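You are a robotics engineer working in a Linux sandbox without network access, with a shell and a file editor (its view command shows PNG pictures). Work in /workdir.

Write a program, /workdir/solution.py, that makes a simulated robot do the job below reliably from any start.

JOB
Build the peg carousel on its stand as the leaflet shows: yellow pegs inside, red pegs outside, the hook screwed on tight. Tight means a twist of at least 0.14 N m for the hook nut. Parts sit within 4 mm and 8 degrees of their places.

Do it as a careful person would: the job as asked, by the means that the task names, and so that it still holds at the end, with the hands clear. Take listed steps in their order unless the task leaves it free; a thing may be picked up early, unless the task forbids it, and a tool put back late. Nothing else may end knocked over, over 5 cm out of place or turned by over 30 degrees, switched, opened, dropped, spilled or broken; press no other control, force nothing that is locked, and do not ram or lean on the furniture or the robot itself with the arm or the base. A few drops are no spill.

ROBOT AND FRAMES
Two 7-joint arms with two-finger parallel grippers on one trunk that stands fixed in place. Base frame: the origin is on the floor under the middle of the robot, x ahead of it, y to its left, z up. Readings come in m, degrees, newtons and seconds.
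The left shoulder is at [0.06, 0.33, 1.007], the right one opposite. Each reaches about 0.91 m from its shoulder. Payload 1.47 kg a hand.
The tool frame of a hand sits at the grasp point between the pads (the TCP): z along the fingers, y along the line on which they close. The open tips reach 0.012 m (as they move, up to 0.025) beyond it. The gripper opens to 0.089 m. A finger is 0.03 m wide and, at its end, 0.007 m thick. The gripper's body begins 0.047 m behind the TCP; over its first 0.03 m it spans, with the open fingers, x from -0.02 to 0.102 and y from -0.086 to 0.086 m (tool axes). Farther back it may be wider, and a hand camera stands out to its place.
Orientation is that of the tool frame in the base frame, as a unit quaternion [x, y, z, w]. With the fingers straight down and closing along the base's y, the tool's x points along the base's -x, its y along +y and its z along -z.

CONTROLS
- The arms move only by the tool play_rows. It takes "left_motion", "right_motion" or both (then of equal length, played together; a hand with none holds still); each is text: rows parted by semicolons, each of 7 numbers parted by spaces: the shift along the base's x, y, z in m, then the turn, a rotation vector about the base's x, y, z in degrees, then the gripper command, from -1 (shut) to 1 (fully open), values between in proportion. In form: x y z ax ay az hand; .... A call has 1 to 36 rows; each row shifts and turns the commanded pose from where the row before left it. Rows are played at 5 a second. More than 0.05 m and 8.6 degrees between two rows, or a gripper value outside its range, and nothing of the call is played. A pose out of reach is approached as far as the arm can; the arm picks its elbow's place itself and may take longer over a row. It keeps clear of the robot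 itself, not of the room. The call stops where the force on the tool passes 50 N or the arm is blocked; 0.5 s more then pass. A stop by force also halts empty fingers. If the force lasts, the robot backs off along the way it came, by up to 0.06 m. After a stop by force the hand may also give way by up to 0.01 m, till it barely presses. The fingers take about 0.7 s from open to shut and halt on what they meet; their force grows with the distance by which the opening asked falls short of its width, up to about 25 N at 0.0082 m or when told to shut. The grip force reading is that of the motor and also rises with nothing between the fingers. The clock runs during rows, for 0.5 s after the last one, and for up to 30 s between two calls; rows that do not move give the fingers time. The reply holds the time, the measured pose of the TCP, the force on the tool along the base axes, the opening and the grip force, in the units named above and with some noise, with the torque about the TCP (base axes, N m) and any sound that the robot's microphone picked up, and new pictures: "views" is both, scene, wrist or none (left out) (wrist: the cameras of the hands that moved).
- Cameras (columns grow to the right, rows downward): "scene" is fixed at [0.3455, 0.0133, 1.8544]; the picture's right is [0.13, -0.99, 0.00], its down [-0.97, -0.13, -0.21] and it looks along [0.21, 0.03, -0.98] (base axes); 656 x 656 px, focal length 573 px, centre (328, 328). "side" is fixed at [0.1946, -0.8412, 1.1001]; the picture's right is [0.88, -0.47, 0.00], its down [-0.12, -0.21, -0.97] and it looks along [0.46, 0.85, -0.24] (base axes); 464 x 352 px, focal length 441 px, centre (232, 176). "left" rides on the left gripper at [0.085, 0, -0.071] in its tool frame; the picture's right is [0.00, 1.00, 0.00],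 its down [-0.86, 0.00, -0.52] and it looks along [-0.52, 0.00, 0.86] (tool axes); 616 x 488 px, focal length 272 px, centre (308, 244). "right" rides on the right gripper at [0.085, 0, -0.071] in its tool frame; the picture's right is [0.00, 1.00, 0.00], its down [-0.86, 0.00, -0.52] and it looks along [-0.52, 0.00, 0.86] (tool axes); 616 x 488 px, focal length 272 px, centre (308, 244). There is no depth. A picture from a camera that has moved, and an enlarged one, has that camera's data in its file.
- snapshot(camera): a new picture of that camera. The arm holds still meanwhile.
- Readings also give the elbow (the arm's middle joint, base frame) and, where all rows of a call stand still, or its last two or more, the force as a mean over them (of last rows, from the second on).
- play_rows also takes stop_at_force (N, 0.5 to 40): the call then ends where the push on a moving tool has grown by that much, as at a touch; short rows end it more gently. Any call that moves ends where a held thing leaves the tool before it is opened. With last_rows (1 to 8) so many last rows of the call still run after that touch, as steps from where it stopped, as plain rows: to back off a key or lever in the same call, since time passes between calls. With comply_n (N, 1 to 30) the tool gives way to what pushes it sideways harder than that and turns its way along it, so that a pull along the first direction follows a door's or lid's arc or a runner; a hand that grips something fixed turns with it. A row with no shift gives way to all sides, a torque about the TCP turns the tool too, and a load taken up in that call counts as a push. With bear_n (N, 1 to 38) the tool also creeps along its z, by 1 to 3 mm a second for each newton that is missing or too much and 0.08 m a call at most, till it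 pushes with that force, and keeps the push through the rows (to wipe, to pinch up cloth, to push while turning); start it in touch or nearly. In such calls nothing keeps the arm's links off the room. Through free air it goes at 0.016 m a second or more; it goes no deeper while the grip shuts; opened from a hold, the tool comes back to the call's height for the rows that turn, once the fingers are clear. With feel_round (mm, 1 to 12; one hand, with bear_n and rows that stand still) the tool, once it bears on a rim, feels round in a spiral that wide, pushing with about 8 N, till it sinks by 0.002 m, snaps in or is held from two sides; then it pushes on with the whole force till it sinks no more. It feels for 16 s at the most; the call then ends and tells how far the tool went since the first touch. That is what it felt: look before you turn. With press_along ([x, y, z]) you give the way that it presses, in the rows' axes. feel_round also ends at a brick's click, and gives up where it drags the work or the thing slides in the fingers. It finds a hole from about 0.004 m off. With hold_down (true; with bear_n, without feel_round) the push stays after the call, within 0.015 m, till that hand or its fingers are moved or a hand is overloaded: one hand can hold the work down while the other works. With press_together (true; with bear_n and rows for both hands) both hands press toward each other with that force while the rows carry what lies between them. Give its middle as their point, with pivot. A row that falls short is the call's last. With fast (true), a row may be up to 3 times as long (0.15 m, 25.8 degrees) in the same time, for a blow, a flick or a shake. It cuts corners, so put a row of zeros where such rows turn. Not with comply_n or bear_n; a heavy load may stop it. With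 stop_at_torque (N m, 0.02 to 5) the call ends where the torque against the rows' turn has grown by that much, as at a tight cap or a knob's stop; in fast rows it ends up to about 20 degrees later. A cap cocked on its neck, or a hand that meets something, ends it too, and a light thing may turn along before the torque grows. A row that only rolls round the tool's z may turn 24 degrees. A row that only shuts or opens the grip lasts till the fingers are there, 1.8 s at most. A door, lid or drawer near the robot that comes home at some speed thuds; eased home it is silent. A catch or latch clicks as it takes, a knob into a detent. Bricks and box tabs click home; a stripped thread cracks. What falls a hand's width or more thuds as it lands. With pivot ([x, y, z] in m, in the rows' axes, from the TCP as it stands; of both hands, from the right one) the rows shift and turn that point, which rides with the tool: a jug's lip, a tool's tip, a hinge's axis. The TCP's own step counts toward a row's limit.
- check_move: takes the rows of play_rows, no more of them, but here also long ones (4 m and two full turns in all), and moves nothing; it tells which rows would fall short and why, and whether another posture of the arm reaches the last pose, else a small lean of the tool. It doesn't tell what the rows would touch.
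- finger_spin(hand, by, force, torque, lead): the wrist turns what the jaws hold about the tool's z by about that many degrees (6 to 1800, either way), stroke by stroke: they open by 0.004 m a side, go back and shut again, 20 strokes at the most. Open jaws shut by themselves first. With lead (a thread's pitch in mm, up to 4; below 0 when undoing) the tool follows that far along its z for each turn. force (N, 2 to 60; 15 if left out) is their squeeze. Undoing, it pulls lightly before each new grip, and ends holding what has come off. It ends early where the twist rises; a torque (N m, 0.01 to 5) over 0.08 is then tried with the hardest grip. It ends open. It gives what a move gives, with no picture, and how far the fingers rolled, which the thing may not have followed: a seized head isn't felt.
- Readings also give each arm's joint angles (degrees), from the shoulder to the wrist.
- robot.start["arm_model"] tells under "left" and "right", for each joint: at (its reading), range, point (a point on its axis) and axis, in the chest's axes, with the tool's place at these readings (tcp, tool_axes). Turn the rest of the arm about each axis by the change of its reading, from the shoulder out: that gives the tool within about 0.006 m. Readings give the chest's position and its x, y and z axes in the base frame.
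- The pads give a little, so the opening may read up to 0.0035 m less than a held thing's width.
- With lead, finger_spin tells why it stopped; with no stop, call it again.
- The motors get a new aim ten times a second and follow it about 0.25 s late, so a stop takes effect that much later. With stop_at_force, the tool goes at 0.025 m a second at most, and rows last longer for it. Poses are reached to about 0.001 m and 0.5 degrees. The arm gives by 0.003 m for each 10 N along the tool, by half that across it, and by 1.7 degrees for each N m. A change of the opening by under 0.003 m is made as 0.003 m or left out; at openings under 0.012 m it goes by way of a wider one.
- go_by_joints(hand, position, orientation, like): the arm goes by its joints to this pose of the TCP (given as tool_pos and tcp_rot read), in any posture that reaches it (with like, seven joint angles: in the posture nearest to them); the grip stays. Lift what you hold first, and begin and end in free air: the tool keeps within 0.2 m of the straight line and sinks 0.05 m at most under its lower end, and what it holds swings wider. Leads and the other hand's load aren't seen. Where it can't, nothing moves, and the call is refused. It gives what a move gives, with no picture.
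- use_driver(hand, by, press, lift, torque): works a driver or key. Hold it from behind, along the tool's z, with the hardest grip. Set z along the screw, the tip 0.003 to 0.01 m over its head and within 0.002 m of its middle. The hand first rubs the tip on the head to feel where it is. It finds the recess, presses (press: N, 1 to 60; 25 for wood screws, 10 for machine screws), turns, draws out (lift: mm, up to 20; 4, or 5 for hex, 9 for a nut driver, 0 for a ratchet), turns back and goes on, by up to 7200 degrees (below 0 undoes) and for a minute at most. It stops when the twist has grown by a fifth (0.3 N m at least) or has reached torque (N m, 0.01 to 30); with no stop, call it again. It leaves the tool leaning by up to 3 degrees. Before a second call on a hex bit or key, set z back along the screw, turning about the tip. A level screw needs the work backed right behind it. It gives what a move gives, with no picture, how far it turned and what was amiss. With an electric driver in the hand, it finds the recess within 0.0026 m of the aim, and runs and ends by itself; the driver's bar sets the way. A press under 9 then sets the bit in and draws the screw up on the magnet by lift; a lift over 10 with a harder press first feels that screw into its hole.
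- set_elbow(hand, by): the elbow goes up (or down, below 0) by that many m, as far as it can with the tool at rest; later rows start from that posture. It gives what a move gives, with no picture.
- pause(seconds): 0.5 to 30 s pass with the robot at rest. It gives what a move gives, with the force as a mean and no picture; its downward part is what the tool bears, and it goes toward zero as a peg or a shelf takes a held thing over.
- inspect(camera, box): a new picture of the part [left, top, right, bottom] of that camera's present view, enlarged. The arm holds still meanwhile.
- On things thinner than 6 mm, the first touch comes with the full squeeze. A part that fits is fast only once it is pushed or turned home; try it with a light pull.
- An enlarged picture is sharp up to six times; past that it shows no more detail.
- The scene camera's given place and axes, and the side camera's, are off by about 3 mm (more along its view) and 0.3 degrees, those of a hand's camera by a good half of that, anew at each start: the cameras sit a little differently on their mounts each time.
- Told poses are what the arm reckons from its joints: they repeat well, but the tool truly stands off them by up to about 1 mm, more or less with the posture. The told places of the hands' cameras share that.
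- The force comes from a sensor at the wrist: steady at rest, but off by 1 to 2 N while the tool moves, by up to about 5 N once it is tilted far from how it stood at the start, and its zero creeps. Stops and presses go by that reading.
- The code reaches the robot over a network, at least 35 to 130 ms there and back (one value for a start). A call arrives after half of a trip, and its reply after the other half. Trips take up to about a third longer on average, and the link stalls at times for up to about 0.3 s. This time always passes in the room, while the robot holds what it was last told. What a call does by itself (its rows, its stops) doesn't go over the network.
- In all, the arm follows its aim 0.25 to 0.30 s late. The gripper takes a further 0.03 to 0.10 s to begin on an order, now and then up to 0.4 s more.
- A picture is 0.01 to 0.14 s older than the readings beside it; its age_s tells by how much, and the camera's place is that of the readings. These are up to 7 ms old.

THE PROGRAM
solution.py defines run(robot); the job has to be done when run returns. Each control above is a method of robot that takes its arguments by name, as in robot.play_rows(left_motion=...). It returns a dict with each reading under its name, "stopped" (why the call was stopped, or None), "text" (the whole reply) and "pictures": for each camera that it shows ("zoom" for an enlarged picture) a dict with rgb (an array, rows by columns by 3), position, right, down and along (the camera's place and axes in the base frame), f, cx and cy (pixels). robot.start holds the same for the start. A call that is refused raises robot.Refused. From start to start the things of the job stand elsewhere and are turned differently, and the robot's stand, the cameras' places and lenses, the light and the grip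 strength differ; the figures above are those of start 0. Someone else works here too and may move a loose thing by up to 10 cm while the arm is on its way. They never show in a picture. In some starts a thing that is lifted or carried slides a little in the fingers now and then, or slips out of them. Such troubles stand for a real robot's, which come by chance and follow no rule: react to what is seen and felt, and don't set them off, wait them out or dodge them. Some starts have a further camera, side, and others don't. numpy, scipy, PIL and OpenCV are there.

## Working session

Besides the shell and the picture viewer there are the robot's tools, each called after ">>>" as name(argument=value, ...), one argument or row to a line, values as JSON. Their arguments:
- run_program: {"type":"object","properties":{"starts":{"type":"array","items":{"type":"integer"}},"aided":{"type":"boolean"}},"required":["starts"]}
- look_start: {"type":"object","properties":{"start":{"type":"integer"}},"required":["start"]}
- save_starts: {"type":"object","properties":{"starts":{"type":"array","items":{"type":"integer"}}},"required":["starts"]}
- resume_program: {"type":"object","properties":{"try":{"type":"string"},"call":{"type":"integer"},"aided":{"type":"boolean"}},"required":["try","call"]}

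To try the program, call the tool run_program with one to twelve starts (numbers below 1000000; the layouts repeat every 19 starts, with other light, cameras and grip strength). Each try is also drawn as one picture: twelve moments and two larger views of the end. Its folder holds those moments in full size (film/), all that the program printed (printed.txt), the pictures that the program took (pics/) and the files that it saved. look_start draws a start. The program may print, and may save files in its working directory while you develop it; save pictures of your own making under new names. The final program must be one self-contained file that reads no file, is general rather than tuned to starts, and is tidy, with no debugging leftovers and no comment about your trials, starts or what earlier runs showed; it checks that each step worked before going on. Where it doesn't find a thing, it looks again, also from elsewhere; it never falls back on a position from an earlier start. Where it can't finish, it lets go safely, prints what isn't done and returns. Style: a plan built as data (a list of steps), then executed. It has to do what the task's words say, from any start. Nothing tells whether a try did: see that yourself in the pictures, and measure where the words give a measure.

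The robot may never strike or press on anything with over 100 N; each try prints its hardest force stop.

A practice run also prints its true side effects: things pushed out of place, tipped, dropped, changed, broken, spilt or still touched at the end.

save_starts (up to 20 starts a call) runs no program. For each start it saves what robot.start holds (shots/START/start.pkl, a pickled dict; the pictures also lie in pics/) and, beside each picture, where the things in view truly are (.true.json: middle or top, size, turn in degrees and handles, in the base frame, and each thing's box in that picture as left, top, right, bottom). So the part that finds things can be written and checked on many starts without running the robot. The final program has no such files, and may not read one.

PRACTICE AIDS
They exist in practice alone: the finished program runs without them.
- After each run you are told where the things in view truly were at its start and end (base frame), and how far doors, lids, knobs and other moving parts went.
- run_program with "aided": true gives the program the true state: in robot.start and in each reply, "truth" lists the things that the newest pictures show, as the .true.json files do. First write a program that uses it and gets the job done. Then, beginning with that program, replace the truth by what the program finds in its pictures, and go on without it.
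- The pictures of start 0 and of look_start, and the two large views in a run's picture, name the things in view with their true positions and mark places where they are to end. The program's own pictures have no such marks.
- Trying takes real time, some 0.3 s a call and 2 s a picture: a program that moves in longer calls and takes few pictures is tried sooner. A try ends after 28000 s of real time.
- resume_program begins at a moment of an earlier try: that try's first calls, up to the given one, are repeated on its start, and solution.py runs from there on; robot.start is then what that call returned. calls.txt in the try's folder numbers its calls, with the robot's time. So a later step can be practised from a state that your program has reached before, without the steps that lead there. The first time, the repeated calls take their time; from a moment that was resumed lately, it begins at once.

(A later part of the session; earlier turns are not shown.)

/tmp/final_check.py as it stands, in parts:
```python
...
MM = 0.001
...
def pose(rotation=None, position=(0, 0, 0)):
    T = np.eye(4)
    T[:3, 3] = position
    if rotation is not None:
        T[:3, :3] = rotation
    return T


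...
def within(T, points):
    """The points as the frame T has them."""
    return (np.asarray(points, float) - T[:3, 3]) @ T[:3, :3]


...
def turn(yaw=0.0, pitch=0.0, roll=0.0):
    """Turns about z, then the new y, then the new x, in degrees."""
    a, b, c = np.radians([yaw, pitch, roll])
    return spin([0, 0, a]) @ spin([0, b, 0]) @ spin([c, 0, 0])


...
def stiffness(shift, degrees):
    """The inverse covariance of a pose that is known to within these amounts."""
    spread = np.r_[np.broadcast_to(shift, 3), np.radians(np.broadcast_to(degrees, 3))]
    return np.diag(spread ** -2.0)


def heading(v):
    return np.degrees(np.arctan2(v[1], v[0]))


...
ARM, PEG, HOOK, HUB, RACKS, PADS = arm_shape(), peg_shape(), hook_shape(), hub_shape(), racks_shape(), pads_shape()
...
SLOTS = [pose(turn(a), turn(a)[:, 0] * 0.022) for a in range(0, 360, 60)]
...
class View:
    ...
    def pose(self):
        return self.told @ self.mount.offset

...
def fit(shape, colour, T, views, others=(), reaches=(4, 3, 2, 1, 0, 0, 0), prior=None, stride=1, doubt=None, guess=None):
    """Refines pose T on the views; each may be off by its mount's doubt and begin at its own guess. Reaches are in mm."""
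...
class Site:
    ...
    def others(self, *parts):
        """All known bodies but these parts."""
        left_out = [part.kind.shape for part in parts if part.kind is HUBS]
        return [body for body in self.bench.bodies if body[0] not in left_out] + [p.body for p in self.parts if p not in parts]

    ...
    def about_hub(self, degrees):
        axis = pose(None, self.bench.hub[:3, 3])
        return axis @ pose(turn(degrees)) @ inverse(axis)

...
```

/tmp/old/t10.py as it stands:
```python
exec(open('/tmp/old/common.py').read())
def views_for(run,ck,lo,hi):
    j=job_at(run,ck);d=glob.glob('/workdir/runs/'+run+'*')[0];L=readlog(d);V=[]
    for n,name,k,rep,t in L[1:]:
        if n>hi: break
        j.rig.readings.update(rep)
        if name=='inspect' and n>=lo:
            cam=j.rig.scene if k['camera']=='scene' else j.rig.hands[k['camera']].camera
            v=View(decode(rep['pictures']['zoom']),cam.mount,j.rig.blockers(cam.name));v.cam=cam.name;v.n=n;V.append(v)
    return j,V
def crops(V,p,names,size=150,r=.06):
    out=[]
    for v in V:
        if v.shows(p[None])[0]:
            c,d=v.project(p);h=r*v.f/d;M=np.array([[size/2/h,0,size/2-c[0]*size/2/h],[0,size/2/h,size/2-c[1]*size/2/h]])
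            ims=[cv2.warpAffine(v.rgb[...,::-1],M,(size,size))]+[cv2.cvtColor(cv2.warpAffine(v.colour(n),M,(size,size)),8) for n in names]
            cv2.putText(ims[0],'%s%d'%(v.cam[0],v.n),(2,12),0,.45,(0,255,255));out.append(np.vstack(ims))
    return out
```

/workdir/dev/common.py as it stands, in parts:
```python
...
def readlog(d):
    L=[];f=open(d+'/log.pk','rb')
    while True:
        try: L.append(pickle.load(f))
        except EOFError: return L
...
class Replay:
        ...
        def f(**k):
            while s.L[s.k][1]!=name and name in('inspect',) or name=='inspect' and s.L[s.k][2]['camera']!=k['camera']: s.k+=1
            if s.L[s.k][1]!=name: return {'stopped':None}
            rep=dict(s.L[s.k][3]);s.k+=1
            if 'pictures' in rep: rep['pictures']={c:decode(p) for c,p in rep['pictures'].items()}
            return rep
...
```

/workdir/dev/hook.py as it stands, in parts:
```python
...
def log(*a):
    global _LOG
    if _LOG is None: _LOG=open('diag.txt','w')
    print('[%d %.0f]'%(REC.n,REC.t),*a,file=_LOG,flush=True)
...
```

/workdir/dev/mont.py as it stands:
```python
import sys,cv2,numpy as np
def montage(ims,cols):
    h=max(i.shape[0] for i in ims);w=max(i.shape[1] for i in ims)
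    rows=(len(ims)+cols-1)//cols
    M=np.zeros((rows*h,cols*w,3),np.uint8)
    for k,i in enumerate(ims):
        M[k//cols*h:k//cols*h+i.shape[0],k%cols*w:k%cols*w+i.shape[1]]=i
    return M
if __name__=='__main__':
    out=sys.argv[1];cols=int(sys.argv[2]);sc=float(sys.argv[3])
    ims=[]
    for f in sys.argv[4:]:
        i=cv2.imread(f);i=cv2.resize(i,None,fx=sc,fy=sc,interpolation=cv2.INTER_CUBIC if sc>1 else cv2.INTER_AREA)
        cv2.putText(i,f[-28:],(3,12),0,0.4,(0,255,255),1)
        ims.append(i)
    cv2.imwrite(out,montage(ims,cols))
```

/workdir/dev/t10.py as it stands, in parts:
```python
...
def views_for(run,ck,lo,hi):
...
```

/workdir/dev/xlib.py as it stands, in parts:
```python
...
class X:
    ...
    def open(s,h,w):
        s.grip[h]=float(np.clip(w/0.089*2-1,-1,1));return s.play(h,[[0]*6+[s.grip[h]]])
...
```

View /workdir/runs/047_start148/film.png

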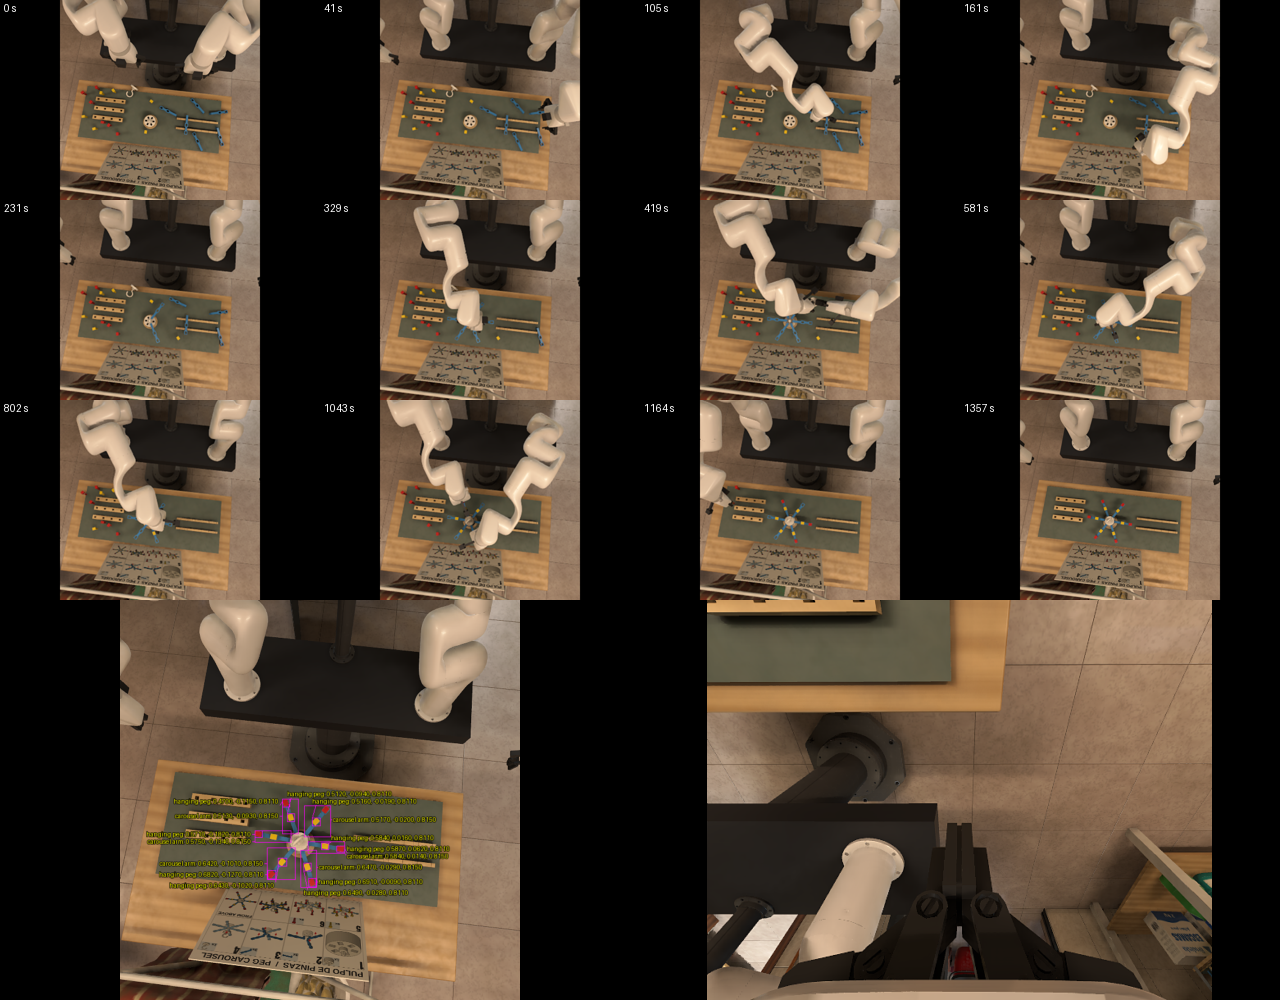

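```bash
cd /workdir && cat dev/t10.py dev/common.py | head -70; cat > dev/t35.py <<'EOF'
exec(open('/workdir/dev/t10.py').read())
# per stage: arms' yaw, the yaw of their tenons about the common centre, and the outer holes' offset against that
for pat in sys.argv[1:]:
  for d in sorted(glob.glob('/workdir/runs/'+pat)):
    run=os.path.basename(d);L=readlog(d)
    cks=sorted(int(os.path.basename(f)[:-3]) for f in glob.glob(d+'/ck/*'))
    sc=[n for n,name,k,rep,t in L[1:] if name=='inspect' and k['camera']=='scene']
    groups=np.split(sc,np.flatnonzero(np.diff(sc)>1)+1);txt=[]
    for g in groups[1:]:
        ck=min([c for c in cks if c>=g[-1]],default=cks[-1]);j,V=views_for(run,ck,g[0],g[-1])
        if sum(bool(s.part) for s in j.arm_seats)<6: continue
        P=[]
        for k,s in enumerate(j.arm_seats):
            fs=[fit(ARM,'blue',j.about_hub(y)@s.pose,V,j.others(s.part),(4,3,2,1,0,0,0),stiffness((3*MM,3*MM,.5*MM),(.3,.3,4))) for y in (-3,0,3)]
            P.append(max(fs,key=lambda f:f.score).pose)
        P=np.array(P);c=P[:,:2,3].mean(0);h0=heading(j.bench.hub[:,0])
        yaw=np.array([(heading(T[:,0])-60*k-h0+30)%60-30 for k,T in enumerate(P)]);ten=np.array([(heading(T[:2,3]-c)-60*k-h0+30)%60-30 for k,T in enumerate(P)])
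        txt.append('%d: arms %.1f tenons %.1f'%(sum(bool(s.part) for s in j.seats),yaw.mean(),ten.mean()))
    print(run,' | '.join(txt),(yaw-yaw.mean()).round(1),flush=True)
EOF
time python dev/t35.py '047*' '046*'
```

```text
exec(open('/workdir/dev/common.py').read())
def views_for(run,ck,lo,hi):
    j=job_at(run,ck);d=glob.glob('/workdir/runs/'+run+'*')[0];L=readlog(d);V=[]
    for n,name,k,rep,t in L[1:]:
        if n>hi: break
        j.rig.readings.update(rep)
        if name=='inspect' and n>=lo:
            cam=j.rig.scene if k['camera']=='scene' else j.rig.hands[k['camera']].camera
            v=View(decode(rep['pictures']['zoom']),cam.mount,j.rig.blockers(cam.name));v.cam=cam.name;v.n=n;V.append(v)
    return j,V
def crops(V,p,names,size=150,r=.06):
    out=[]
    for v in V:
        if v.shows(p[None])[0]:
            c,d=v.project(p);h=r*v.f/d;M=np.array([[size/2/h,0,size/2-c[0]*size/2/h],[0,size/2/h,size/2-c[1]*size/2/h]])
            ims=[cv2.warpAffine(v.rgb[...,::-1],M,(size,size))]+[cv2.cvtColor(cv2.warpAffine(v.colour(n),M,(size,size)),8) for n in names]
            cv2.putText(ims[0],'%s%d'%(v.cam[0],v.n),(2,12),0,.45,(0,255,255));out.append(np.vstack(ims))
    return out
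import sys,glob,json,pickle,os,time
for _f in sorted(glob.glob('/workdir/src/*.py')): exec(compile(open(_f).read(),_f,'exec'))
sys.path.insert(0,'/workdir/dev')
from mont import montage
np.set_printoptions(precision=4,suppress=True,linewidth=170)
def picture(f):
    j=json.load(open(f[:-4]+'.json'));j['rgb']=cv2.imread(f)[...,::-1].copy();return j
def draw(view,items,sc=1,im=None):
    im=cv2.resize(view.rgb[...,::-1].astype('u1'),None,fx=sc,fy=sc,interpolation=cv2.INTER_CUBIC) if im is None else im
    for shape,T,*rest in items:
        w,n,o=visible_edges(shape,T,view,rest[0] if rest else (),1)
        for p,k in zip(view.project(w)[0],o): cv2.circle(im,tuple(((p*sc-.5)*16).astype(int)),12,(0,255,0) if k else (255,0,255),-1,cv2.LINE_AA,4)
    return im
def ypr(T): return np.round(Rotation.from_matrix(T[:3,:3]).as_euler('ZYX',degrees=True),2)
def readlog(d):
    L=[];f=open(d+'/log.pk','rb')
    while True:
        try: L.append(pickle.load(f))
        except EOFError: return L
class Fake:
    class Refused(Exception): pass
    def __init__(s,start): s.start=start
def decode(p): return dict(p,rgb=cv2.imdecode(p['rgb'],1))
def load_views(d,lo=0,hi=10**9):
    L=readlog(d);rig=Rig(Fake(L[0][3]));V=[]
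    for n,name,k,rep,t in L[1:]:
        if n>hi: break
        rig.readings.update(rep)
        if name=='inspect' and n>=lo:
            cam=rig.scene if k['camera']=='scene' else rig.hands[k['camera']].camera
            v=View(decode(rep['pictures']['zoom']),cam.mount,rig.blockers(cam.name));v.cam=cam.name;v.n=n;v.zoom=v.f/cam.first['f'];V.append(v)
    return rig,V
_h=open('/workdir/dev/hook.py').read()
exec(_h[_h.index('def tw('):_h.index('def save(')]+_h[_h.index('def restore('):_h.index('def _wrap(')])
def job_at(run,n):
    d=glob.glob('/workdir/runs/'+run+'*')[0];L=readlog(d);j=Job(Fake(L[0][3]))
    for m,name,k,rep,t in L[1:]:
        if m<=n: j.rig.readings.update(rep)
    c=max(int(os.path.basename(f)[:-3]) for f in glob.glob(d+'/ck/*') if int(os.path.basename(f)[:-3])<=n)
    restore(j,pickle.load(open(d+'/ck/%d.pk'%c,'rb')));return j
class Replay:
    """returns the logged replies in order, whatever is asked"""
    class Refused(Exception): pass
    def __init__(s,run,first=1):
        s.L=readlog(glob.glob('/workdir/runs/'+run)[0]);s.start=s.L[0][3];s.k=first
    def __getattr__(s,name):
        def f(**k):
            while s.L[s.k][1]!=name and name in('inspect',) or name=='inspect' and s.L[s.k][2]['camera']!=k['camera']: s.k+=1
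            if s.L[s.k][1]!=name: return {'stopped':None}
            rep=dict(s.L[s.k][3]);s.k+=1
            if 'pictures' in rep: rep['pictures']={c:decode(p) for c,p in rep['pictures'].items()}
            return rep
047_start141 6: arms -0.8 tenons -1.0 | 7: arms -4.6 tenons -5.3 | 8: arms -4.0 tenons -4.3 | 13: arms -3.8 tenons -4.1 | 19: arms -3.3 tenons -3.2 [-0.3  0.   1.8 -0.9 -0.1 -0.5]
047_start142 6: arms 1.1 tenons 1.4 | 7: arms -4.0 tenons -4.6 | 13: arms -3.4 tenons -3.5 | 17: arms -2.6 tenons -2.7 | 19: arms -2.8 tenons -3.2 [ 0.1  1.  -0.   0.3 -0.7 -0.7]
047_start143 6: arms 0.1 tenons -0.0 | 7: arms -4.3 tenons -5.0 | 13: arms -3.6 tenons -3.9 | 19: arms -3.9 tenons -4.2 [ 1.1  0.   0.1 -0.6 -0.5 -0.2]
047_start144 6: arms 1.1 tenons 0.9 | 7: arms -4.4 tenons -5.4 | 13: arms -3.5 tenons -3.8 | 19: arms -3.2 tenons -3.6 [ 0.2 -0.3 -0.7 -0.1  0.7  0.2]
047_start145 6: arms 0.0 tenons -0.2 | 7: arms -4.5 tenons -5.5 | 13: arms -3.1 tenons -3.4 | 19: arms -1.5 tenons -1.8 [ 0.3  0.3  0.6 -0.7 -0.3 -0.2]
047_start146 6: arms -0.4 tenons -0.3 | 7: arms -3.9 tenons -4.6 | 13: arms -3.6 tenons -3.6 | 19: arms -3.2 tenons -3.2 [ 0.  -0.5  0.   1.2 -0.8  0.1]
047_start147 6: arms -0.4 tenons -0.5 | 7: arms -5.3 tenons -5.3 | 13: arms -3.8 tenons -3.4 | 19: arms -3.4 tenons -3.0 [ 0.6  0.7  0.2 -0.7 -0.5 -0.4]
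047_start148 6: arms 0.9 tenons 1.2 | 7: arms -4.2 tenons -5.0 | 13: arms -3.0 tenons -3.3 | 19: arms -3.6 tenons -3.7 [-1.8  0.6  1.1  0.3 -0.4  0.2]
046_start133 6: arms -0.8 tenons -0.9 | 7: arms -4.5 tenons -5.1 | 13: arms -4.1 tenons -4.4 | 19: arms -3.9 tenons -3.9 [ 0.5  1.5  0.5 -0.3 -1.2 -0.9]
046_start134 6: arms -1.5 tenons -1.3 | 7: arms -4.9 tenons -5.5 | 13: arms -3.6 tenons -3.9 | 19: arms -3.1 tenons -2.8 [-0.1  1.2  0.4  0.2 -0.4 -1.3]
046_start135 6: arms 2.5 tenons 2.6 | 7: arms -4.3 tenons -4.9 | 7: arms -4.3 tenons -5.0 | 13: arms -3.9 tenons -4.0 | 19: arms -4.1 tenons -4.1 [ 0.3 -0.4 -0.6  0.6 -0.3  0.4]
046_start136 6: arms -2.2 tenons -2.2 | 7: arms -4.3 tenons -5.4 | 13: arms -3.6 tenons -3.9 | 19: arms -3.0 tenons -2.9 [-0.2  0.3  0.8  0.4 -0.3 -1.1]
046_start137 6: arms 0.1 tenons -0.1 | 7: arms -4.8 tenons -5.2 | 13: arms -4.3 tenons -4.3 | 19: arms -4.5 tenons -4.4 [-0.6 -0.1  0.1 -0.1 -0.7  1.4]
046_start138 6: arms -2.2 tenons -2.4 | 7: arms -4.6 tenons -5.6 | 8: arms -4.0 tenons -4.8 | 13: arms -4.1 tenons -4.4 | 18: arms -3.3 tenons -3.3 | 19: arms -3.3 tenons -3.5 [-0.8  0.4  0.5  0.6 -0.6 -0.1]
046_start139 6: arms 0.1 tenons 0.1 | 7: arms -4.1 tenons -4.7 | 13: arms -3.0 tenons -3.2 | 19: arms -2.7 tenons -2.8 [-0.7  0.5  0.3  0.6 -0.3 -0.3]
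046_start140 6: arms 1.1 tenons 1.1 | 7: arms -5.0 tenons -5.3 | 13: arms -4.1 tenons -4.3 | 17: arms -2.4 tenons -2.3 | 19: arms -2.1 tenons -2.3 [-0.8  0.   1.3  0.2  0.5 -1.3]
real	0m45.275s
user	0m44.153s
sys	0m1.408s
```

```bash
cd /workdir && cat > dev/t36.py <<'EOF'
exec(open('/workdir/dev/t10.py').read())
# offsets of the outer pegs against the hub (mean of the arms) in the last scene pictures
for pat in sys.argv[1:]:
  for d in sorted(glob.glob('/workdir/runs/'+pat)):
    run=os.path.basename(d)
    if not os.path.exists(d+'/log.pk'): continue
    L=readlog(d)
    cks=sorted(int(os.path.basename(f)[:-3]) for f in glob.glob(d+'/ck/*'))
    sc=[n for n,name,k,rep,t in L[1:] if name=='inspect' and k['camera']=='scene']
    g=np.split(sc,np.flatnonzero(np.diff(sc)>1)+1)[-1]
    ck=min([c for c in cks if c>=g[-1]],default=cks[-1]);j,V=views_for(run,ck,g[0],g[-1])
    if sum(bool(s.part) for s in j.seats)<19: continue
    P=np.array([max([fit(ARM,'blue',j.about_hub(y)@s.pose,V,j.others(s.part),(4,3,2,1,0,0,0),stiffness((3*MM,3*MM,.5*MM),(.3,.3,4))) for y in (-3,0,3)],key=lambda f:f.score).pose for s in j.arm_seats])
    c=P[:,:2,3].mean(0);h0=heading(j.hub.part.pose[:,0])
    yaw=np.array([(heading(T[:,0])-60*k-h0+30)%60-30 for k,T in enumerate(P)]);ten=np.array([(heading(T[:2,3]-c)-60*k-h0+30)%60-30 for k,T in enumerate(P)])
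    H=pose(turn(h0+(yaw.mean()+ten.mean())/2),np.r_[c,j.hub.part.pose[2,3]]);off=[];rel=[]
    for k,s in enumerate(j.groups['the outer holes']):
        f=fit(PEG,'red',pose(s.part.pose[:3,:3],(P[k]@s.offset)[:3,3]),V,j.others(s.part),(4,3,2,1,0,0,0),stiffness((2*MM,2*MM,.3*MM),(.3,.3,3)))
        off.append(within(H@SLOTS[k]@s.offset,f.pose[:3,3])*1e3);rel.append(within(P[k]@s.offset,f.pose[:3,3])*1e3)
    off,rel=np.array(off),np.array(rel)
    print(run,'max %.1f'%np.hypot(*off[:,:2].T).max(),'side',off[:,1].round(1),'in hole',rel[:,1].round(1),flush=True)
EOF
time python dev/t36.py '044*' '045*' '046*' '047*'
```

```text
045_start124 max 4.0 side [-0.1  0.2  3.9 -4.  -1.9  3.7] in hole [-0.1  0.  -0.   0.3  0.1 -0.1]
045_start127 max 2.3 side [-0.6  2.   2.3 -1.  -1.3 -0.8] in hole [-0.1  0.1  0.1  0.  -0.1 -0.1]
045_start128 max 1.5 side [-1.   1.4  0.6  0.1 -1.3 -0. ] in hole [ 0.2  0.1  0.1  0.2 -0.3 -0. ]
045_start129 max 1.2 side [ 0.2  0.2  1.1 -0.2 -0.3  0. ] in hole [ 0.1  0.   0.1 -0.  -0.   0.2]
045_start130 max 2.2 side [-1.3  0.4  2.2 -0.2 -1.   0.4] in hole [-0.1  0.2  0.1  0.2 -0.1 -0.4]
045_start131 max 1.5 side [ 0.6 -1.2 -0.8 -0.3  1.  -0.1] in hole [ 0.3  0.1 -0.3  0.3 -0.1 -0.3]
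045_start132 max 3.7 side [-2.   0.8  3.7 -0.8 -1.4  0. ] in hole [-0.1 -0.   0.1  0.1 -0.1 -0.1]
046_start133 max 2.8 side [ 0.8  2.8  1.1 -0.8 -2.3 -1.3] in hole [ 0.3  0.2  0.1 -0.  -0.1 -0. ]
046_start134 max 2.3 side [-0.5  1.6  0.5  0.  -1.  -2.3] in hole [ 0.  -0.2  0.   0.1 -0.1 -0.2]
046_start135 max 1.4 side [ 0.5 -0.6 -1.3  1.3 -0.4  0.5] in hole [-0.   0.2  0.   0.1 -0.  -0.1]
046_start136 max 2.3 side [-0.4  0.7  1.4  1.  -0.6 -2.2] in hole [-0.2  0.1  0.   0.1 -0.2  0.1]
046_start137 max 2.5 side [-1.1 -0.3  0.5 -0.1 -1.5  2.5] in hole [-0.   0.2  0.1  0.2 -0.1 -0. ]
046_start138 max 1.4 side [-1.4  0.7  1.1  1.3 -1.1  0.1] in hole [ 0.2  0.   0.  -0.1 -0.1 -0.1]
046_start139 max 1.3 side [-1.1  0.9  0.7  1.1 -0.4 -0.6] in hole [-0.   0.3  0.2 -0.  -0.1 -0.1]
046_start140 max 2.6 side [-1.   0.   2.5  0.8  1.  -1.9] in hole [ 0.2  0.2  0.2  0.2 -0.2  0.1]
047_start141 max 3.3 side [-0.8 -0.1  3.3 -1.4 -0.4 -0.7] in hole [-0.1  0.1 -0.   0.2  0.1  0. ]
047_start142 max 2.1 side [ 0.5  2.   0.4  0.8 -1.2 -0.8] in hole [ 0.   0.2  0.2  0.2 -0.2  0. ]
047_start143 max 2.2 side [ 2.1  0.2  0.7 -0.8 -0.4 -0.4] in hole [-0.  -0.2  0.   0.2  0.1  0.1]
047_start144 max 1.7 side [ 0.7 -0.3 -0.8  0.2  1.6  0.5] in hole [ 0.1  0.1  0.3  0.2 -0.2 -0.1]
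047_start145 max 1.6 side [ 0.8  0.9  1.6 -1.1 -0.4 -0.1] in hole [-0.   0.1  0.1  0.2  0.  -0.1]
047_start146 max 2.3 side [ 0.2 -1.   0.1  2.3 -1.2  0.3] in hole [ 0.1  0.2  0.   0.1  0.  -0. ]
047_start147 max 1.6 side [ 0.9  0.8  0.4 -1.4 -1.3 -1. ] in hole [ 0.   0.1  0.1  0.1 -0.3 -0.1]
047_start148 max 3.3 side [-3.3  1.2  2.1  0.5 -0.7  0.4] in hole [ 0.  -0.   0.  -0.1 -0.1  0. ]
real	0m14.676s
user	0m14.148s
sys	0m0.563s
```

```bash
cd /workdir && sed -n 1,176p src/66_planner.py
```

```text
# ---------------------------------------------------------------- planning a part's way

MOUTH = prism(circle(14, 8)[:-1], [3]) * MM
STRAIGHT_UP = (np.zeros(3),)
SLIDES = (*STRAIGHT_UP, *(turn(a)[:, 0] * d + UP * 2 * MM for d in (0.02, 0.04, 0.07) for a in range(0, 360, 30)))


def way_out(T, slide):
    """Poses on the way of something that slides from pose T and is then lifted."""
    shares = np.linspace(0, 1, 1 + round(np.linalg.norm(slide) / 0.01))[1:]
    return [shifted(T, slide * share) for share in shares] + [raised(shifted(T, slide), d) for d in (0.012, 0.025, 0.045, 0.06, HOVER)]


@dataclass(eq=False)
class Hold:
    """A hand on a part at a station: the fingers, opened to so many mm, come from or go so far along back."""
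    station: object
    grip: Grip
    tool: np.ndarray
    opening: int
    back: np.ndarray
    far: float
    slide: np.ndarray
    cost: float

    @property
    def hand(self):
        return self.station.hand


class Station:
    """The ways in which one hand can hold a part where it lies or is to go; target is that part or seat.

    With a cant the pads meet the part askew by so many degrees, and square it up as they shut.
    Slides are the ways along which the part has room to be drawn out before it is lifted.
    """

    def __init__(self, hand, target, at, clutter, extra=0.0, grips=None, cant=0, slides=STRAIGHT_UP):
        at = raised(at, max(0, -clutter.headroom(target.kind.shape, at)))
        self.hand, self.target, self.pose, self.clutter, self.cant, self.slides = hand, target, at, clutter, cant, slides
        self.grips, self.holds, askew = grips or target.kind.grips, {}, turn(roll=cant)
        self.tools = np.array([at @ inverse(grip.pose) @ pose(askew, grip.touch - askew @ grip.touch) for grip in self.grips])
        leans = np.degrees(np.arccos(-self.tools[:, 2, 2].clip(-1, 1)))
        self.rough = np.where(leans < 70, extra + (leans / 40) ** 2 + [grip.cost for grip in self.grips], np.inf)
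        if isinstance(target, Seat):
            self.rough += [seating_cost(target.kind, grip) for grip in self.grips]
        possible = np.isfinite(self.rough)
        joints, awkward = hand.chain.solve(self.tools[possible])
        self.rough[possible] += awkward
        if isinstance(target, Seat) and target.kind is HOOKS:
            self.rough[possible] += ramp(hand.chain.roll(joints), 25 - ROLL, 85 - ROLL) * 3

    @cached_property
    def with_part(self):
        return self.clutter.plus((self.target.kind.shape, self.pose))

    def hold(self, index):
        """The hold with this grip, or None if the fingers have no room."""
        if index not in self.holds:
            self.holds[index] = self.find_hold(self.grips[index], self.tools[index], self.rough[index])
        return self.holds[index]

    def find_hold(self, grip, tool, cost):
        shut = gripper_shape(grip.width)
        headroom = self.clutter.headroom(shut, tool)
        if headroom < 1.2 * MM or self.clutter.spacing(shut, tool, 2 * MM) < 1.2 * MM:
            return None
        widest = self.with_part.spacing(gripper_shape(grip.width + 14), tool, 7 * MM)
        opening = grip.width + int(np.clip(7.5 + widest / MM, 4, 14))
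        shape = gripper_shape(opening)
        upward = unit(UP - tool[:3, 1] * tool[2, 1])
        ways = [self.way_in(shape, tool, back) for back in (upward, -tool[:3, 2])[:1 + (upward @ tool[:3, 2] > -0.99)]]
        room, back, far = max(ways, key=lambda option: option[0] + option[1][2] * MM)
        for slide in self.slides if room >= MM else ():
            if apart(self.clutter, [(shut, T) for T in way_out(tool, slide)], 3 * MM if slide.any() else MM):
                room = min(room, *(self.clutter.spacing(shut, T, 7 * MM) for T in way_out(tool, slide)[::2]))
                break
        else:
            return None
        if isinstance(self.target, Seat):
            hovers = [shifted(tool, back * 0.02), raised(tool, self.target.kind.entry + 0.008)]
        else:
            hovers = [shifted(tool, back * far), shifted(tool, slide), shifted(tool, slide + UP * 0.05)]
        if not self.hand.reaches(hovers, 4).all():
            return None
        cost += 4 * ramp(room, 6 * MM, 0) ** 2 + 0.5 * ramp(headroom, 3 * MM, 1 * MM) + 20 * (np.linalg.norm(slide) + far - HOVER)
        if isinstance(self.target, Seat):
            cost += 3 * self.clutter.hidden((hovers[1] @ HAND_CAMERA)[:3, 3], carry(self.target.pose, MOUTH)).mean()
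        return Hold(self, grip, tool, opening, back, far, slide, cost)

    def way_in(self, opened, tool, back):
        """The room that the open fingers have along back, and from how far out they can come down from above."""
        room = 7 * MM
        for far in (0, 0.012, 0.027, 0.05, HOVER, 0.095, 0.115, 0.135):
            hover = shifted(tool, back * far)
            room = min(room, self.with_part.spacing(opened, hover, 7 * MM))
            if room < MM or far >= HOVER and apart(self.with_part, [(opened, raised(hover, d)) for d in (0.02, 0.05)], 4 * MM):
                return room, back, far
        return 0, back, far

    def ranked(self):
        return np.argsort(self.rough)[:np.isfinite(self.rough).sum()]


def seating_cost(kind, grip):
    """What speaks against pushing a part into its seat with this grip."""
    (_, _, z), axis, flip, pitch = grip.family
    if kind is HOOKS:
        return 0 if z > 50 and pitch == 0 and grip.offset == (0, 18) else np.inf
    if kind is ARMS:
        return max(0, within(grip.pose, grip.touch)[0] / 0.009 - 1) + 2 * (flip < 0) if axis == Y else np.inf
    return 1.0 * (axis != Y) + 0.5 * (20 < pitch < 70) if z > 0 else np.inf


def best_holds(stations, count):
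    """The best holds at these stations, one of each family at the most."""
    options = sorted(((s.rough[k], n, k) for n, s in enumerate(stations) for k in s.ranked()))
    best = {}
    for rough, number, index in options:
        station = stations[number]
        family = number, station.grips[index].family
        if family in best and best[family].cost <= rough:
            continue
        if len(best) >= count and sorted(hold.cost for hold in best.values())[count - 1] <= rough:
            break
        hold = station.hold(index)
        if hold and (family not in best or hold.cost < best[family].cost):
            best[family] = hold
    return sorted(best.values(), key=lambda hold: hold.cost)[:count]


@dataclass(eq=False)
class Pass:
    """A part goes, at this pose, to the taker's grip."""
    pose: np.ndarray
    taker: Hand
    grip: Grip
    cost: float


@dataclass(eq=False)
class Transfer:
    pick: Hold
    place: Hold
    passes: tuple = ()

    @property
    def cost(self):
        return self.pick.cost + self.place.cost + sum(step.cost for step in self.passes)


def direct_transfer(picks, places):
    """The best way with one grip from any of the picks to any of the places."""
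    pairs = [(pick, place) for pick in picks for place in places if pick.hand is place.hand]
    rough = np.array([pick.rough + place.rough for pick, place in pairs], ndmin=2)
    best = None
    for flat in np.argsort(rough, axis=None)[:np.isfinite(rough).sum()]:
        pair, index = divmod(flat, rough.shape[1])
        if best and best.cost <= rough[pair, index]:
            break
        first = pairs[pair][0].hold(index)
        last = first and pairs[pair][1].hold(index)
        if last and (not best or first.cost + last.cost < best.cost):
            best = Transfer(first, last)
    return best


def apart(clutter, bodies, least):
    return all(clutter.spacing(*body, least) >= least for body in bodies)


PRESS_HOVER = 0.05
```

```bash
cd /workdir && sed -n 60,252p src/50_robot.py; cat dev/sub.py dev/build.sh dev/final.py; grep -c "left the tool\|slid\|Setback" runs/047_start148/printed.txt runs/047_start148/diag.txt; tail -5 runs/047_start148/diag.txt; tail -3 runs/047_start148/calls.txt | cut -c1-200
```

```text
        self.asked = FULL_OPENING
        self.load, self.grip = None, None

    @property
    def other(self):
        return self.rig.hands[OTHER[self.name]]

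    def reading(self, name):
        return np.array(self.rig.readings[f"{self.name}_{name}"])

    @property
    def tool(self):
        return pose(Rotation.from_quat(self.reading("tcp_rot")).as_matrix(), self.reading("tool_pos"))

    @property
    def shape(self):
        return gripper_shape(int(round(self.reading("opening") / MM)))

    @property
    def present_grip(self):
        return Grip(self.grip, round(self.reading("opening") / MM))

    @property
    def bodies(self):
        return [(self.shape, self.tool), *self.chain.bodies(self.reading("joint angles"))]

    def room(self, clutter, T, most=0.02):
        """The headroom and the spacing that the gripper and its load would have at tool pose T."""
        bodies = [(self.shape, T)] + ([(self.load.kind.shape, T @ self.grip)] if self.load else [])
        return np.min([(min(most, clutter.headroom(*body)), clutter.spacing(*body, most)) for body in bodies], axis=0)

    def rows(self, poses):
        steps = [twist_between(A, B) for A, B in zip([self.tool, *poses], poses)] or [np.zeros(6)]
        return [" ".join(f"{v:.5f}" for v in (*s[:3], *np.degrees(s[3:]), 2 * self.asked / FULL_OPENING - 1)) for s in steps]

    def play(self, poses, opening=None, **options):
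        """One row to each pose, with the new opening from half way on; returns why the arm stopped early, if it did."""
        rows = self.rows(poses)[:max(0, min(len(poses) // 2, len(poses) - 5))]
        self.asked = self.asked if opening is None else np.clip(opening, 0, FULL_OPENING)
        rows += self.rows(poses)[len(rows):]
        for first in range(0, len(rows), 36):
            stopped = self.rig.call("play_rows", **{f"{self.name}_motion": ";".join(rows[first:first + 36])}, **options)["stopped"]
            if self.load:
                self.load.pose = self.tool @ self.grip
                if not self.holds:
                    lost, self.load = self.load, None
                    self.rig.missed.append(lost.middle)
                    raise Setback(f"the {lost.kind.name} slipped out of the fingers")
            if stopped:
                return stopped
        return None

    def move(self, *goals, step=0.02, **options):
        """Goes along straight lines through the goals."""
        path = [self.tool]
        for goal in goals:
            path += sweep(path[-1], goal, step=step)
        return self.play(eased(path), **options)

    def home_in(self, goal):
        """Goes to a pose, and repeats what the friction of the joints has left of the way."""
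        self.move(goal)
        for _ in range(3):
            left = np.linalg.norm((self.tool - goal)[:2, 3])
            if left > 5 * MM:
                raise Setback(f"the {self.name} hand does not get to its place")
            if left > 0.7 * MM:
                self.play([goal])

    @property
    def holds(self):
        """Whether the fingers, told to shut, stand on something."""
        return self.asked == 0 and self.reading("opening") > 2.5 * MM

    def seize(self, part, grip):
        """Shuts the fingers on a part, which they centre and square up."""
        self.play([], 0.0)
        found, width = self.reading("opening") / MM, grip.width
        if not max(width - 4.5, 2.5) < found < width + 2:
            self.play([], (max(width, found) + 8) * MM)
            raise Setback(f"the {part.kind.name} measured {found:.0f} mm in the fingers instead of {width}")
        off = twist_between(np.eye(4), inverse(self.tool) @ part.pose @ inverse(grip.pose))
        self.load, self.grip = part, nudged(np.eye(4), off * (1, 0, 1, 0, 1, 0)) @ grip.pose

    def release(self, opening):
        self.load = None
        self.play([], opening * MM)

    def reaches(self, poses, margin=3):
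        return np.isfinite(self.chain.solve(np.array(poses), margin)[1])

    def inward(self, T):
        return units((self.chain.shoulder - T[:3, 3]) * (1, 1, 0))

    def drawn_in(self, T):
        """The pose, brought as much nearer to the shoulder as is needed to reach it."""
        poses = [shifted(T, self.inward(T) * d) for d in np.arange(0, 0.1, 0.005)]
        return poses[self.reaches(poses, 4).argmax()]

    def withdraw(self, back, far=HOVER):
        """Moves along back; the later part may slant inward to stay within reach."""
        self.move(*(self.drawn_in(shifted(self.tool, back * far * k / 3)) for k in (1, 2, 3)), step=0.012)

    def can_follow(self, path):
        joints, awkward = self.chain.solve(np.array(path), margin=3)
        rolls = np.r_[self.reading("joint angles")[6], joints[:, 6]]
        return np.isfinite(awkward[2:]).all() and abs(np.diff(rolls)).max() < 90

    def route(self, goal, clutter, margin=0.015):
        """The lowest way to the goal, up, across and down, that the arm can follow with room to spare."""
        start = self.tool
        ends = [(T[:3, 3], self.room(clutter, T, margin)) for T in (start, goal)]

        def clear(T):
            wanted = [np.minimum(room, 0.7 * room) - MM + 0.1 * np.linalg.norm(T[:3, 3] - end) for end, room in ends]
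            return (self.room(clutter, T, margin) >= np.minimum(margin, np.minimum(*wanted))).all()

        def aloft(T, height, back):
            return shifted(T, UP * max(0, height - T[2, 3]) + back * self.inward(T))

        lowest = min(start[2, 3], goal[2, 3])
        for back, rise in itertools.product((0, 0.04, 0.1, -0.06), np.arange(0, 0.25, 0.03)):
            up, down = aloft(start, lowest + rise, back), aloft(goal, lowest + rise, back)
            for turns in (0, 1, -1):
                legs = ((start, up, 0), (up, down, turns), (down, goal, 0))
                path = [start] + [T for A, B, n in legs if A is up or not np.allclose(A, B) for T in sweep(A, B, n)]
                if self.can_follow(path):
                    if all(map(clear, path[1:])):
                        return path
                    break
        return None

    def travel(self, goal, clutter, opening=None):
        path = self.route(goal, clutter)
        if path is None:
            raise Setback(f"the {self.name} arm has no free way")
        stopped = self.play(eased(path) + [goal], opening)
        if stopped:
            raise Setback(f"the {self.name} arm was stopped on its way: {stopped}")

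    def swing(self, goal):
        """Goes by the joints into the posture that suits the goal best; tells whether it could."""
        joints = self.chain.solve(goal[None], margin=3)[0][0]
        try:
            self.rig.call("go_by_joints", hand=self.name, position=goal[:3, 3].tolist(), like=joints.tolist(),
                          orientation=Rotation.from_matrix(goal[:3, :3]).as_quat().tolist())
        except self.rig.robot.Refused:
            return False
        return True

    @property
    def rest(self):
        return pose(facing(0), self.chain.shoulder * (1, 1.55, 1) + (0.27, 0, 0))

    def vantage(self, target, way, distance, clutter):
        """A tool pose from which the camera sees the target, as nearly as may be from the given way."""
        tools = []
        for yaw, pitch in itertools.product(range(0, 360, 15), range(-30, 51, 10)):
            camera = pose(facing(yaw, pitch)) @ HAND_CAMERA
            sight = camera[:3, :3] @ unit([0, -0.1, 1])
            tools.append((pose(facing(yaw, pitch), target - distance * sight - camera[:3, 3]), -sight @ way))
        tools, match = map(np.array, zip(*tools))
        joints, awkward = self.chain.solve(tools)
        cost = 4 * np.arccos(match.clip(-1, 1)) + awkward + abs(joints[:, 6] - self.reading("joint angles")[6]) / 400
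        for k in np.argsort(cost)[:np.isfinite(cost).sum()]:
            if self.room(clutter, tools[k]).min() >= 0.015:
                return tools[k]
        return None


class Rig:
    """The robot with its latest readings, and the places where parts have gone missing."""

    def __init__(self, robot):
        self.robot, self.readings, self.missed = robot, dict(robot.start), []
        self.hands = {name: Hand(self, name) for name in HANDS}
        self.scene = Camera(self, "scene", 1.5 * MM, stiffness((3 * MM, 3 * MM, 6 * MM), 0.3))

    def call(self, control, **arguments):
        reply = getattr(self.robot, control)(**arguments)
        self.readings.update(reply)
        return reply

    def blockers(self, camera):
        """The robot's bodies that may hide things from the named camera."""
        bodies = []
        for name, hand in self.hands.items():
            if name == camera:
                mirrored = 2 * bool(hand.load)  # the pads reflect what they hold, which blurs its edges there
                bodies.append((gripper_shape(int(round(hand.reading("opening") / MM)) - mirrored, False), hand.tool))
            else:
                bodies += hand.bodies
        return bodies
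import glob,atexit,sys
_pending={}
def sub(f,a,b):
    """replace a by b in whichever src file holds it; nothing is written unless done() is reached"""
    fs=[x for x in (glob.glob('/workdir/src/*.py') if '/' not in f else [f])]
    hits=[x for x in fs if a in _pending.get(x,open(x).read())]
    if len(hits)>1: hits=[x for x in hits if '/src/'+f in x]
    assert len(hits)==1,('FILES',hits,a[:80])
    s=_pending.get(hits[0],open(hits[0]).read()); assert s.count(a)==1,('COUNT',s.count(a),a[:80]); _pending[hits[0]]=s.replace(a,b)
def done():
    for f,s in _pending.items(): open(f,'w').write(s)
    print('edited',[f.split('/')[-1] for f in _pending]);_pending.clear()
#!/bin/bash
# build.sh [experiment files...]  -> solution.py with the dev hook;  RESUME="run n" to start from a checkpoint
cd /workdir && rm -f dev/resume.json
[ -n "$RESUME" ] && python -c "import json;d,n='$RESUME'.split();json.dump([d,int(n)],open('dev/resume.json','w'))"
cat src/*.py "$@" dev/hook.py > solution.py && python -c "import ast;ast.parse(open('solution.py').read())"
import glob,re,ast,sys,collections
text=''.join(open(f).read() for f in sorted(glob.glob('/workdir/src/*.py')))
lines=[l for l in text.split('\n') if not re.match(r'\s*(log\(|shot\(|_FITS)',l)]
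text='\n'.join(lines)
tree=ast.parse(text)
out=sys.argv[1] if len(sys.argv)>1 else '/workdir/solution.py'
open(out,'w').write(text)
# unused checks
loads=collections.Counter(); attrs=collections.Counter()
for n in ast.walk(tree):
    if isinstance(n,ast.Name) and isinstance(n.ctx,ast.Load): loads[n.id]+=1
    if isinstance(n,ast.Attribute) and isinstance(n.ctx,ast.Load): attrs[n.attr]+=1
for n in tree.body:
    names=[]
    if isinstance(n,(ast.FunctionDef,ast.ClassDef)): names=[n.name]
    elif isinstance(n,ast.Assign): names=[x.id for t in n.targets for x in ast.walk(t) if isinstance(x,ast.Name)]
    elif isinstance(n,(ast.Import,ast.ImportFrom)): names=[(a.asname or a.name) for a in n.names]
    for x in names:
        if not loads[x] and x!='run': print('unused global',x)
    if isinstance(n,ast.ClassDef):
        for m in n.body:
            if isinstance(m,ast.FunctionDef) and not m.name.startswith('__') and not attrs[m.name]: print('unused method',n.name,m.name)
            if isinstance(m,ast.AnnAssign) and not attrs[m.target.id]: print('unused field',n.name,m.target.id)
for n in ast.walk(tree):
    if isinstance(n,ast.Attribute) and isinstance(n.ctx,ast.Store) and not attrs[n.attr]: print('unused attr',n.attr,n.lineno)
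    if isinstance(n,ast.FunctionDef):
        L={x.id for x in ast.walk(n) if isinstance(x,ast.Name) and isinstance(x.ctx,ast.Load)}
        S={x.id for x in ast.walk(n) if isinstance(x,ast.Name) and isinstance(x.ctx,ast.Store)}|{a.arg for a in ast.walk(n) if isinstance(a,ast.arg)}
        for x in S-L-{'_','self'}: print('unused local',n.name,x)
# undefined names
import builtins
G={x.id for n in tree.body if isinstance(n,(ast.Assign,ast.For)) for x in ast.walk(n) if isinstance(x,ast.Name) and isinstance(x.ctx,ast.Store)}|{n.name for n in tree.body if isinstance(n,(ast.FunctionDef,ast.ClassDef))}|{(a.asname or a.name).split('.')[0] for n in tree.body if isinstance(n,(ast.Import,ast.ImportFrom)) for a in n.names}|set(dir(builtins))
for top in tree.body:
    for n in ([top] if isinstance(top,ast.FunctionDef) else [m for m in top.body if isinstance(m,ast.FunctionDef)] if isinstance(top,ast.ClassDef) else []):
        L={x.id for x in ast.walk(n) if isinstance(x,ast.Name) and isinstance(x.ctx,ast.Load)}
        S={x.id for x in ast.walk(n) if isinstance(x,ast.Name) and isinstance(x.ctx,ast.Store)}|{a.arg for a in ast.walk(n) if isinstance(a,ast.arg)}|{f.name for f in ast.walk(n) if isinstance(f,ast.FunctionDef)}|{h.name for h in ast.walk(n) if isinstance(h,ast.ExceptHandler)}
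        for x in L-S-G: print('UNDEFINED',n.name,x)
print(len(lines),'lines; longest',max(map(len,lines)))
runs/047_start148/printed.txt:0
runs/047_start148/diag.txt:0
[671 1356]    refit red peg 0.81 38 [ 0.2  0.  -0.1  0.  -0.   0.1]
[671 1356]    refit red peg 0.90 44 [-0.1  0.  -0.1 -0.   0.   0.1]
[671 1356]    refit red peg 0.88 43 [-0.1  0.1 -0.   0.   0.  -0.3]
[671 1356]    refit red peg 0.79 43 [ 0.1 -0.1 -0.  -0.  -0.  -0.3]
[671 1356] CK 670 look_over
668 1354.7 s play_rows
669 1356.4 s go_by_joints
670 1356.5 s inspect
```

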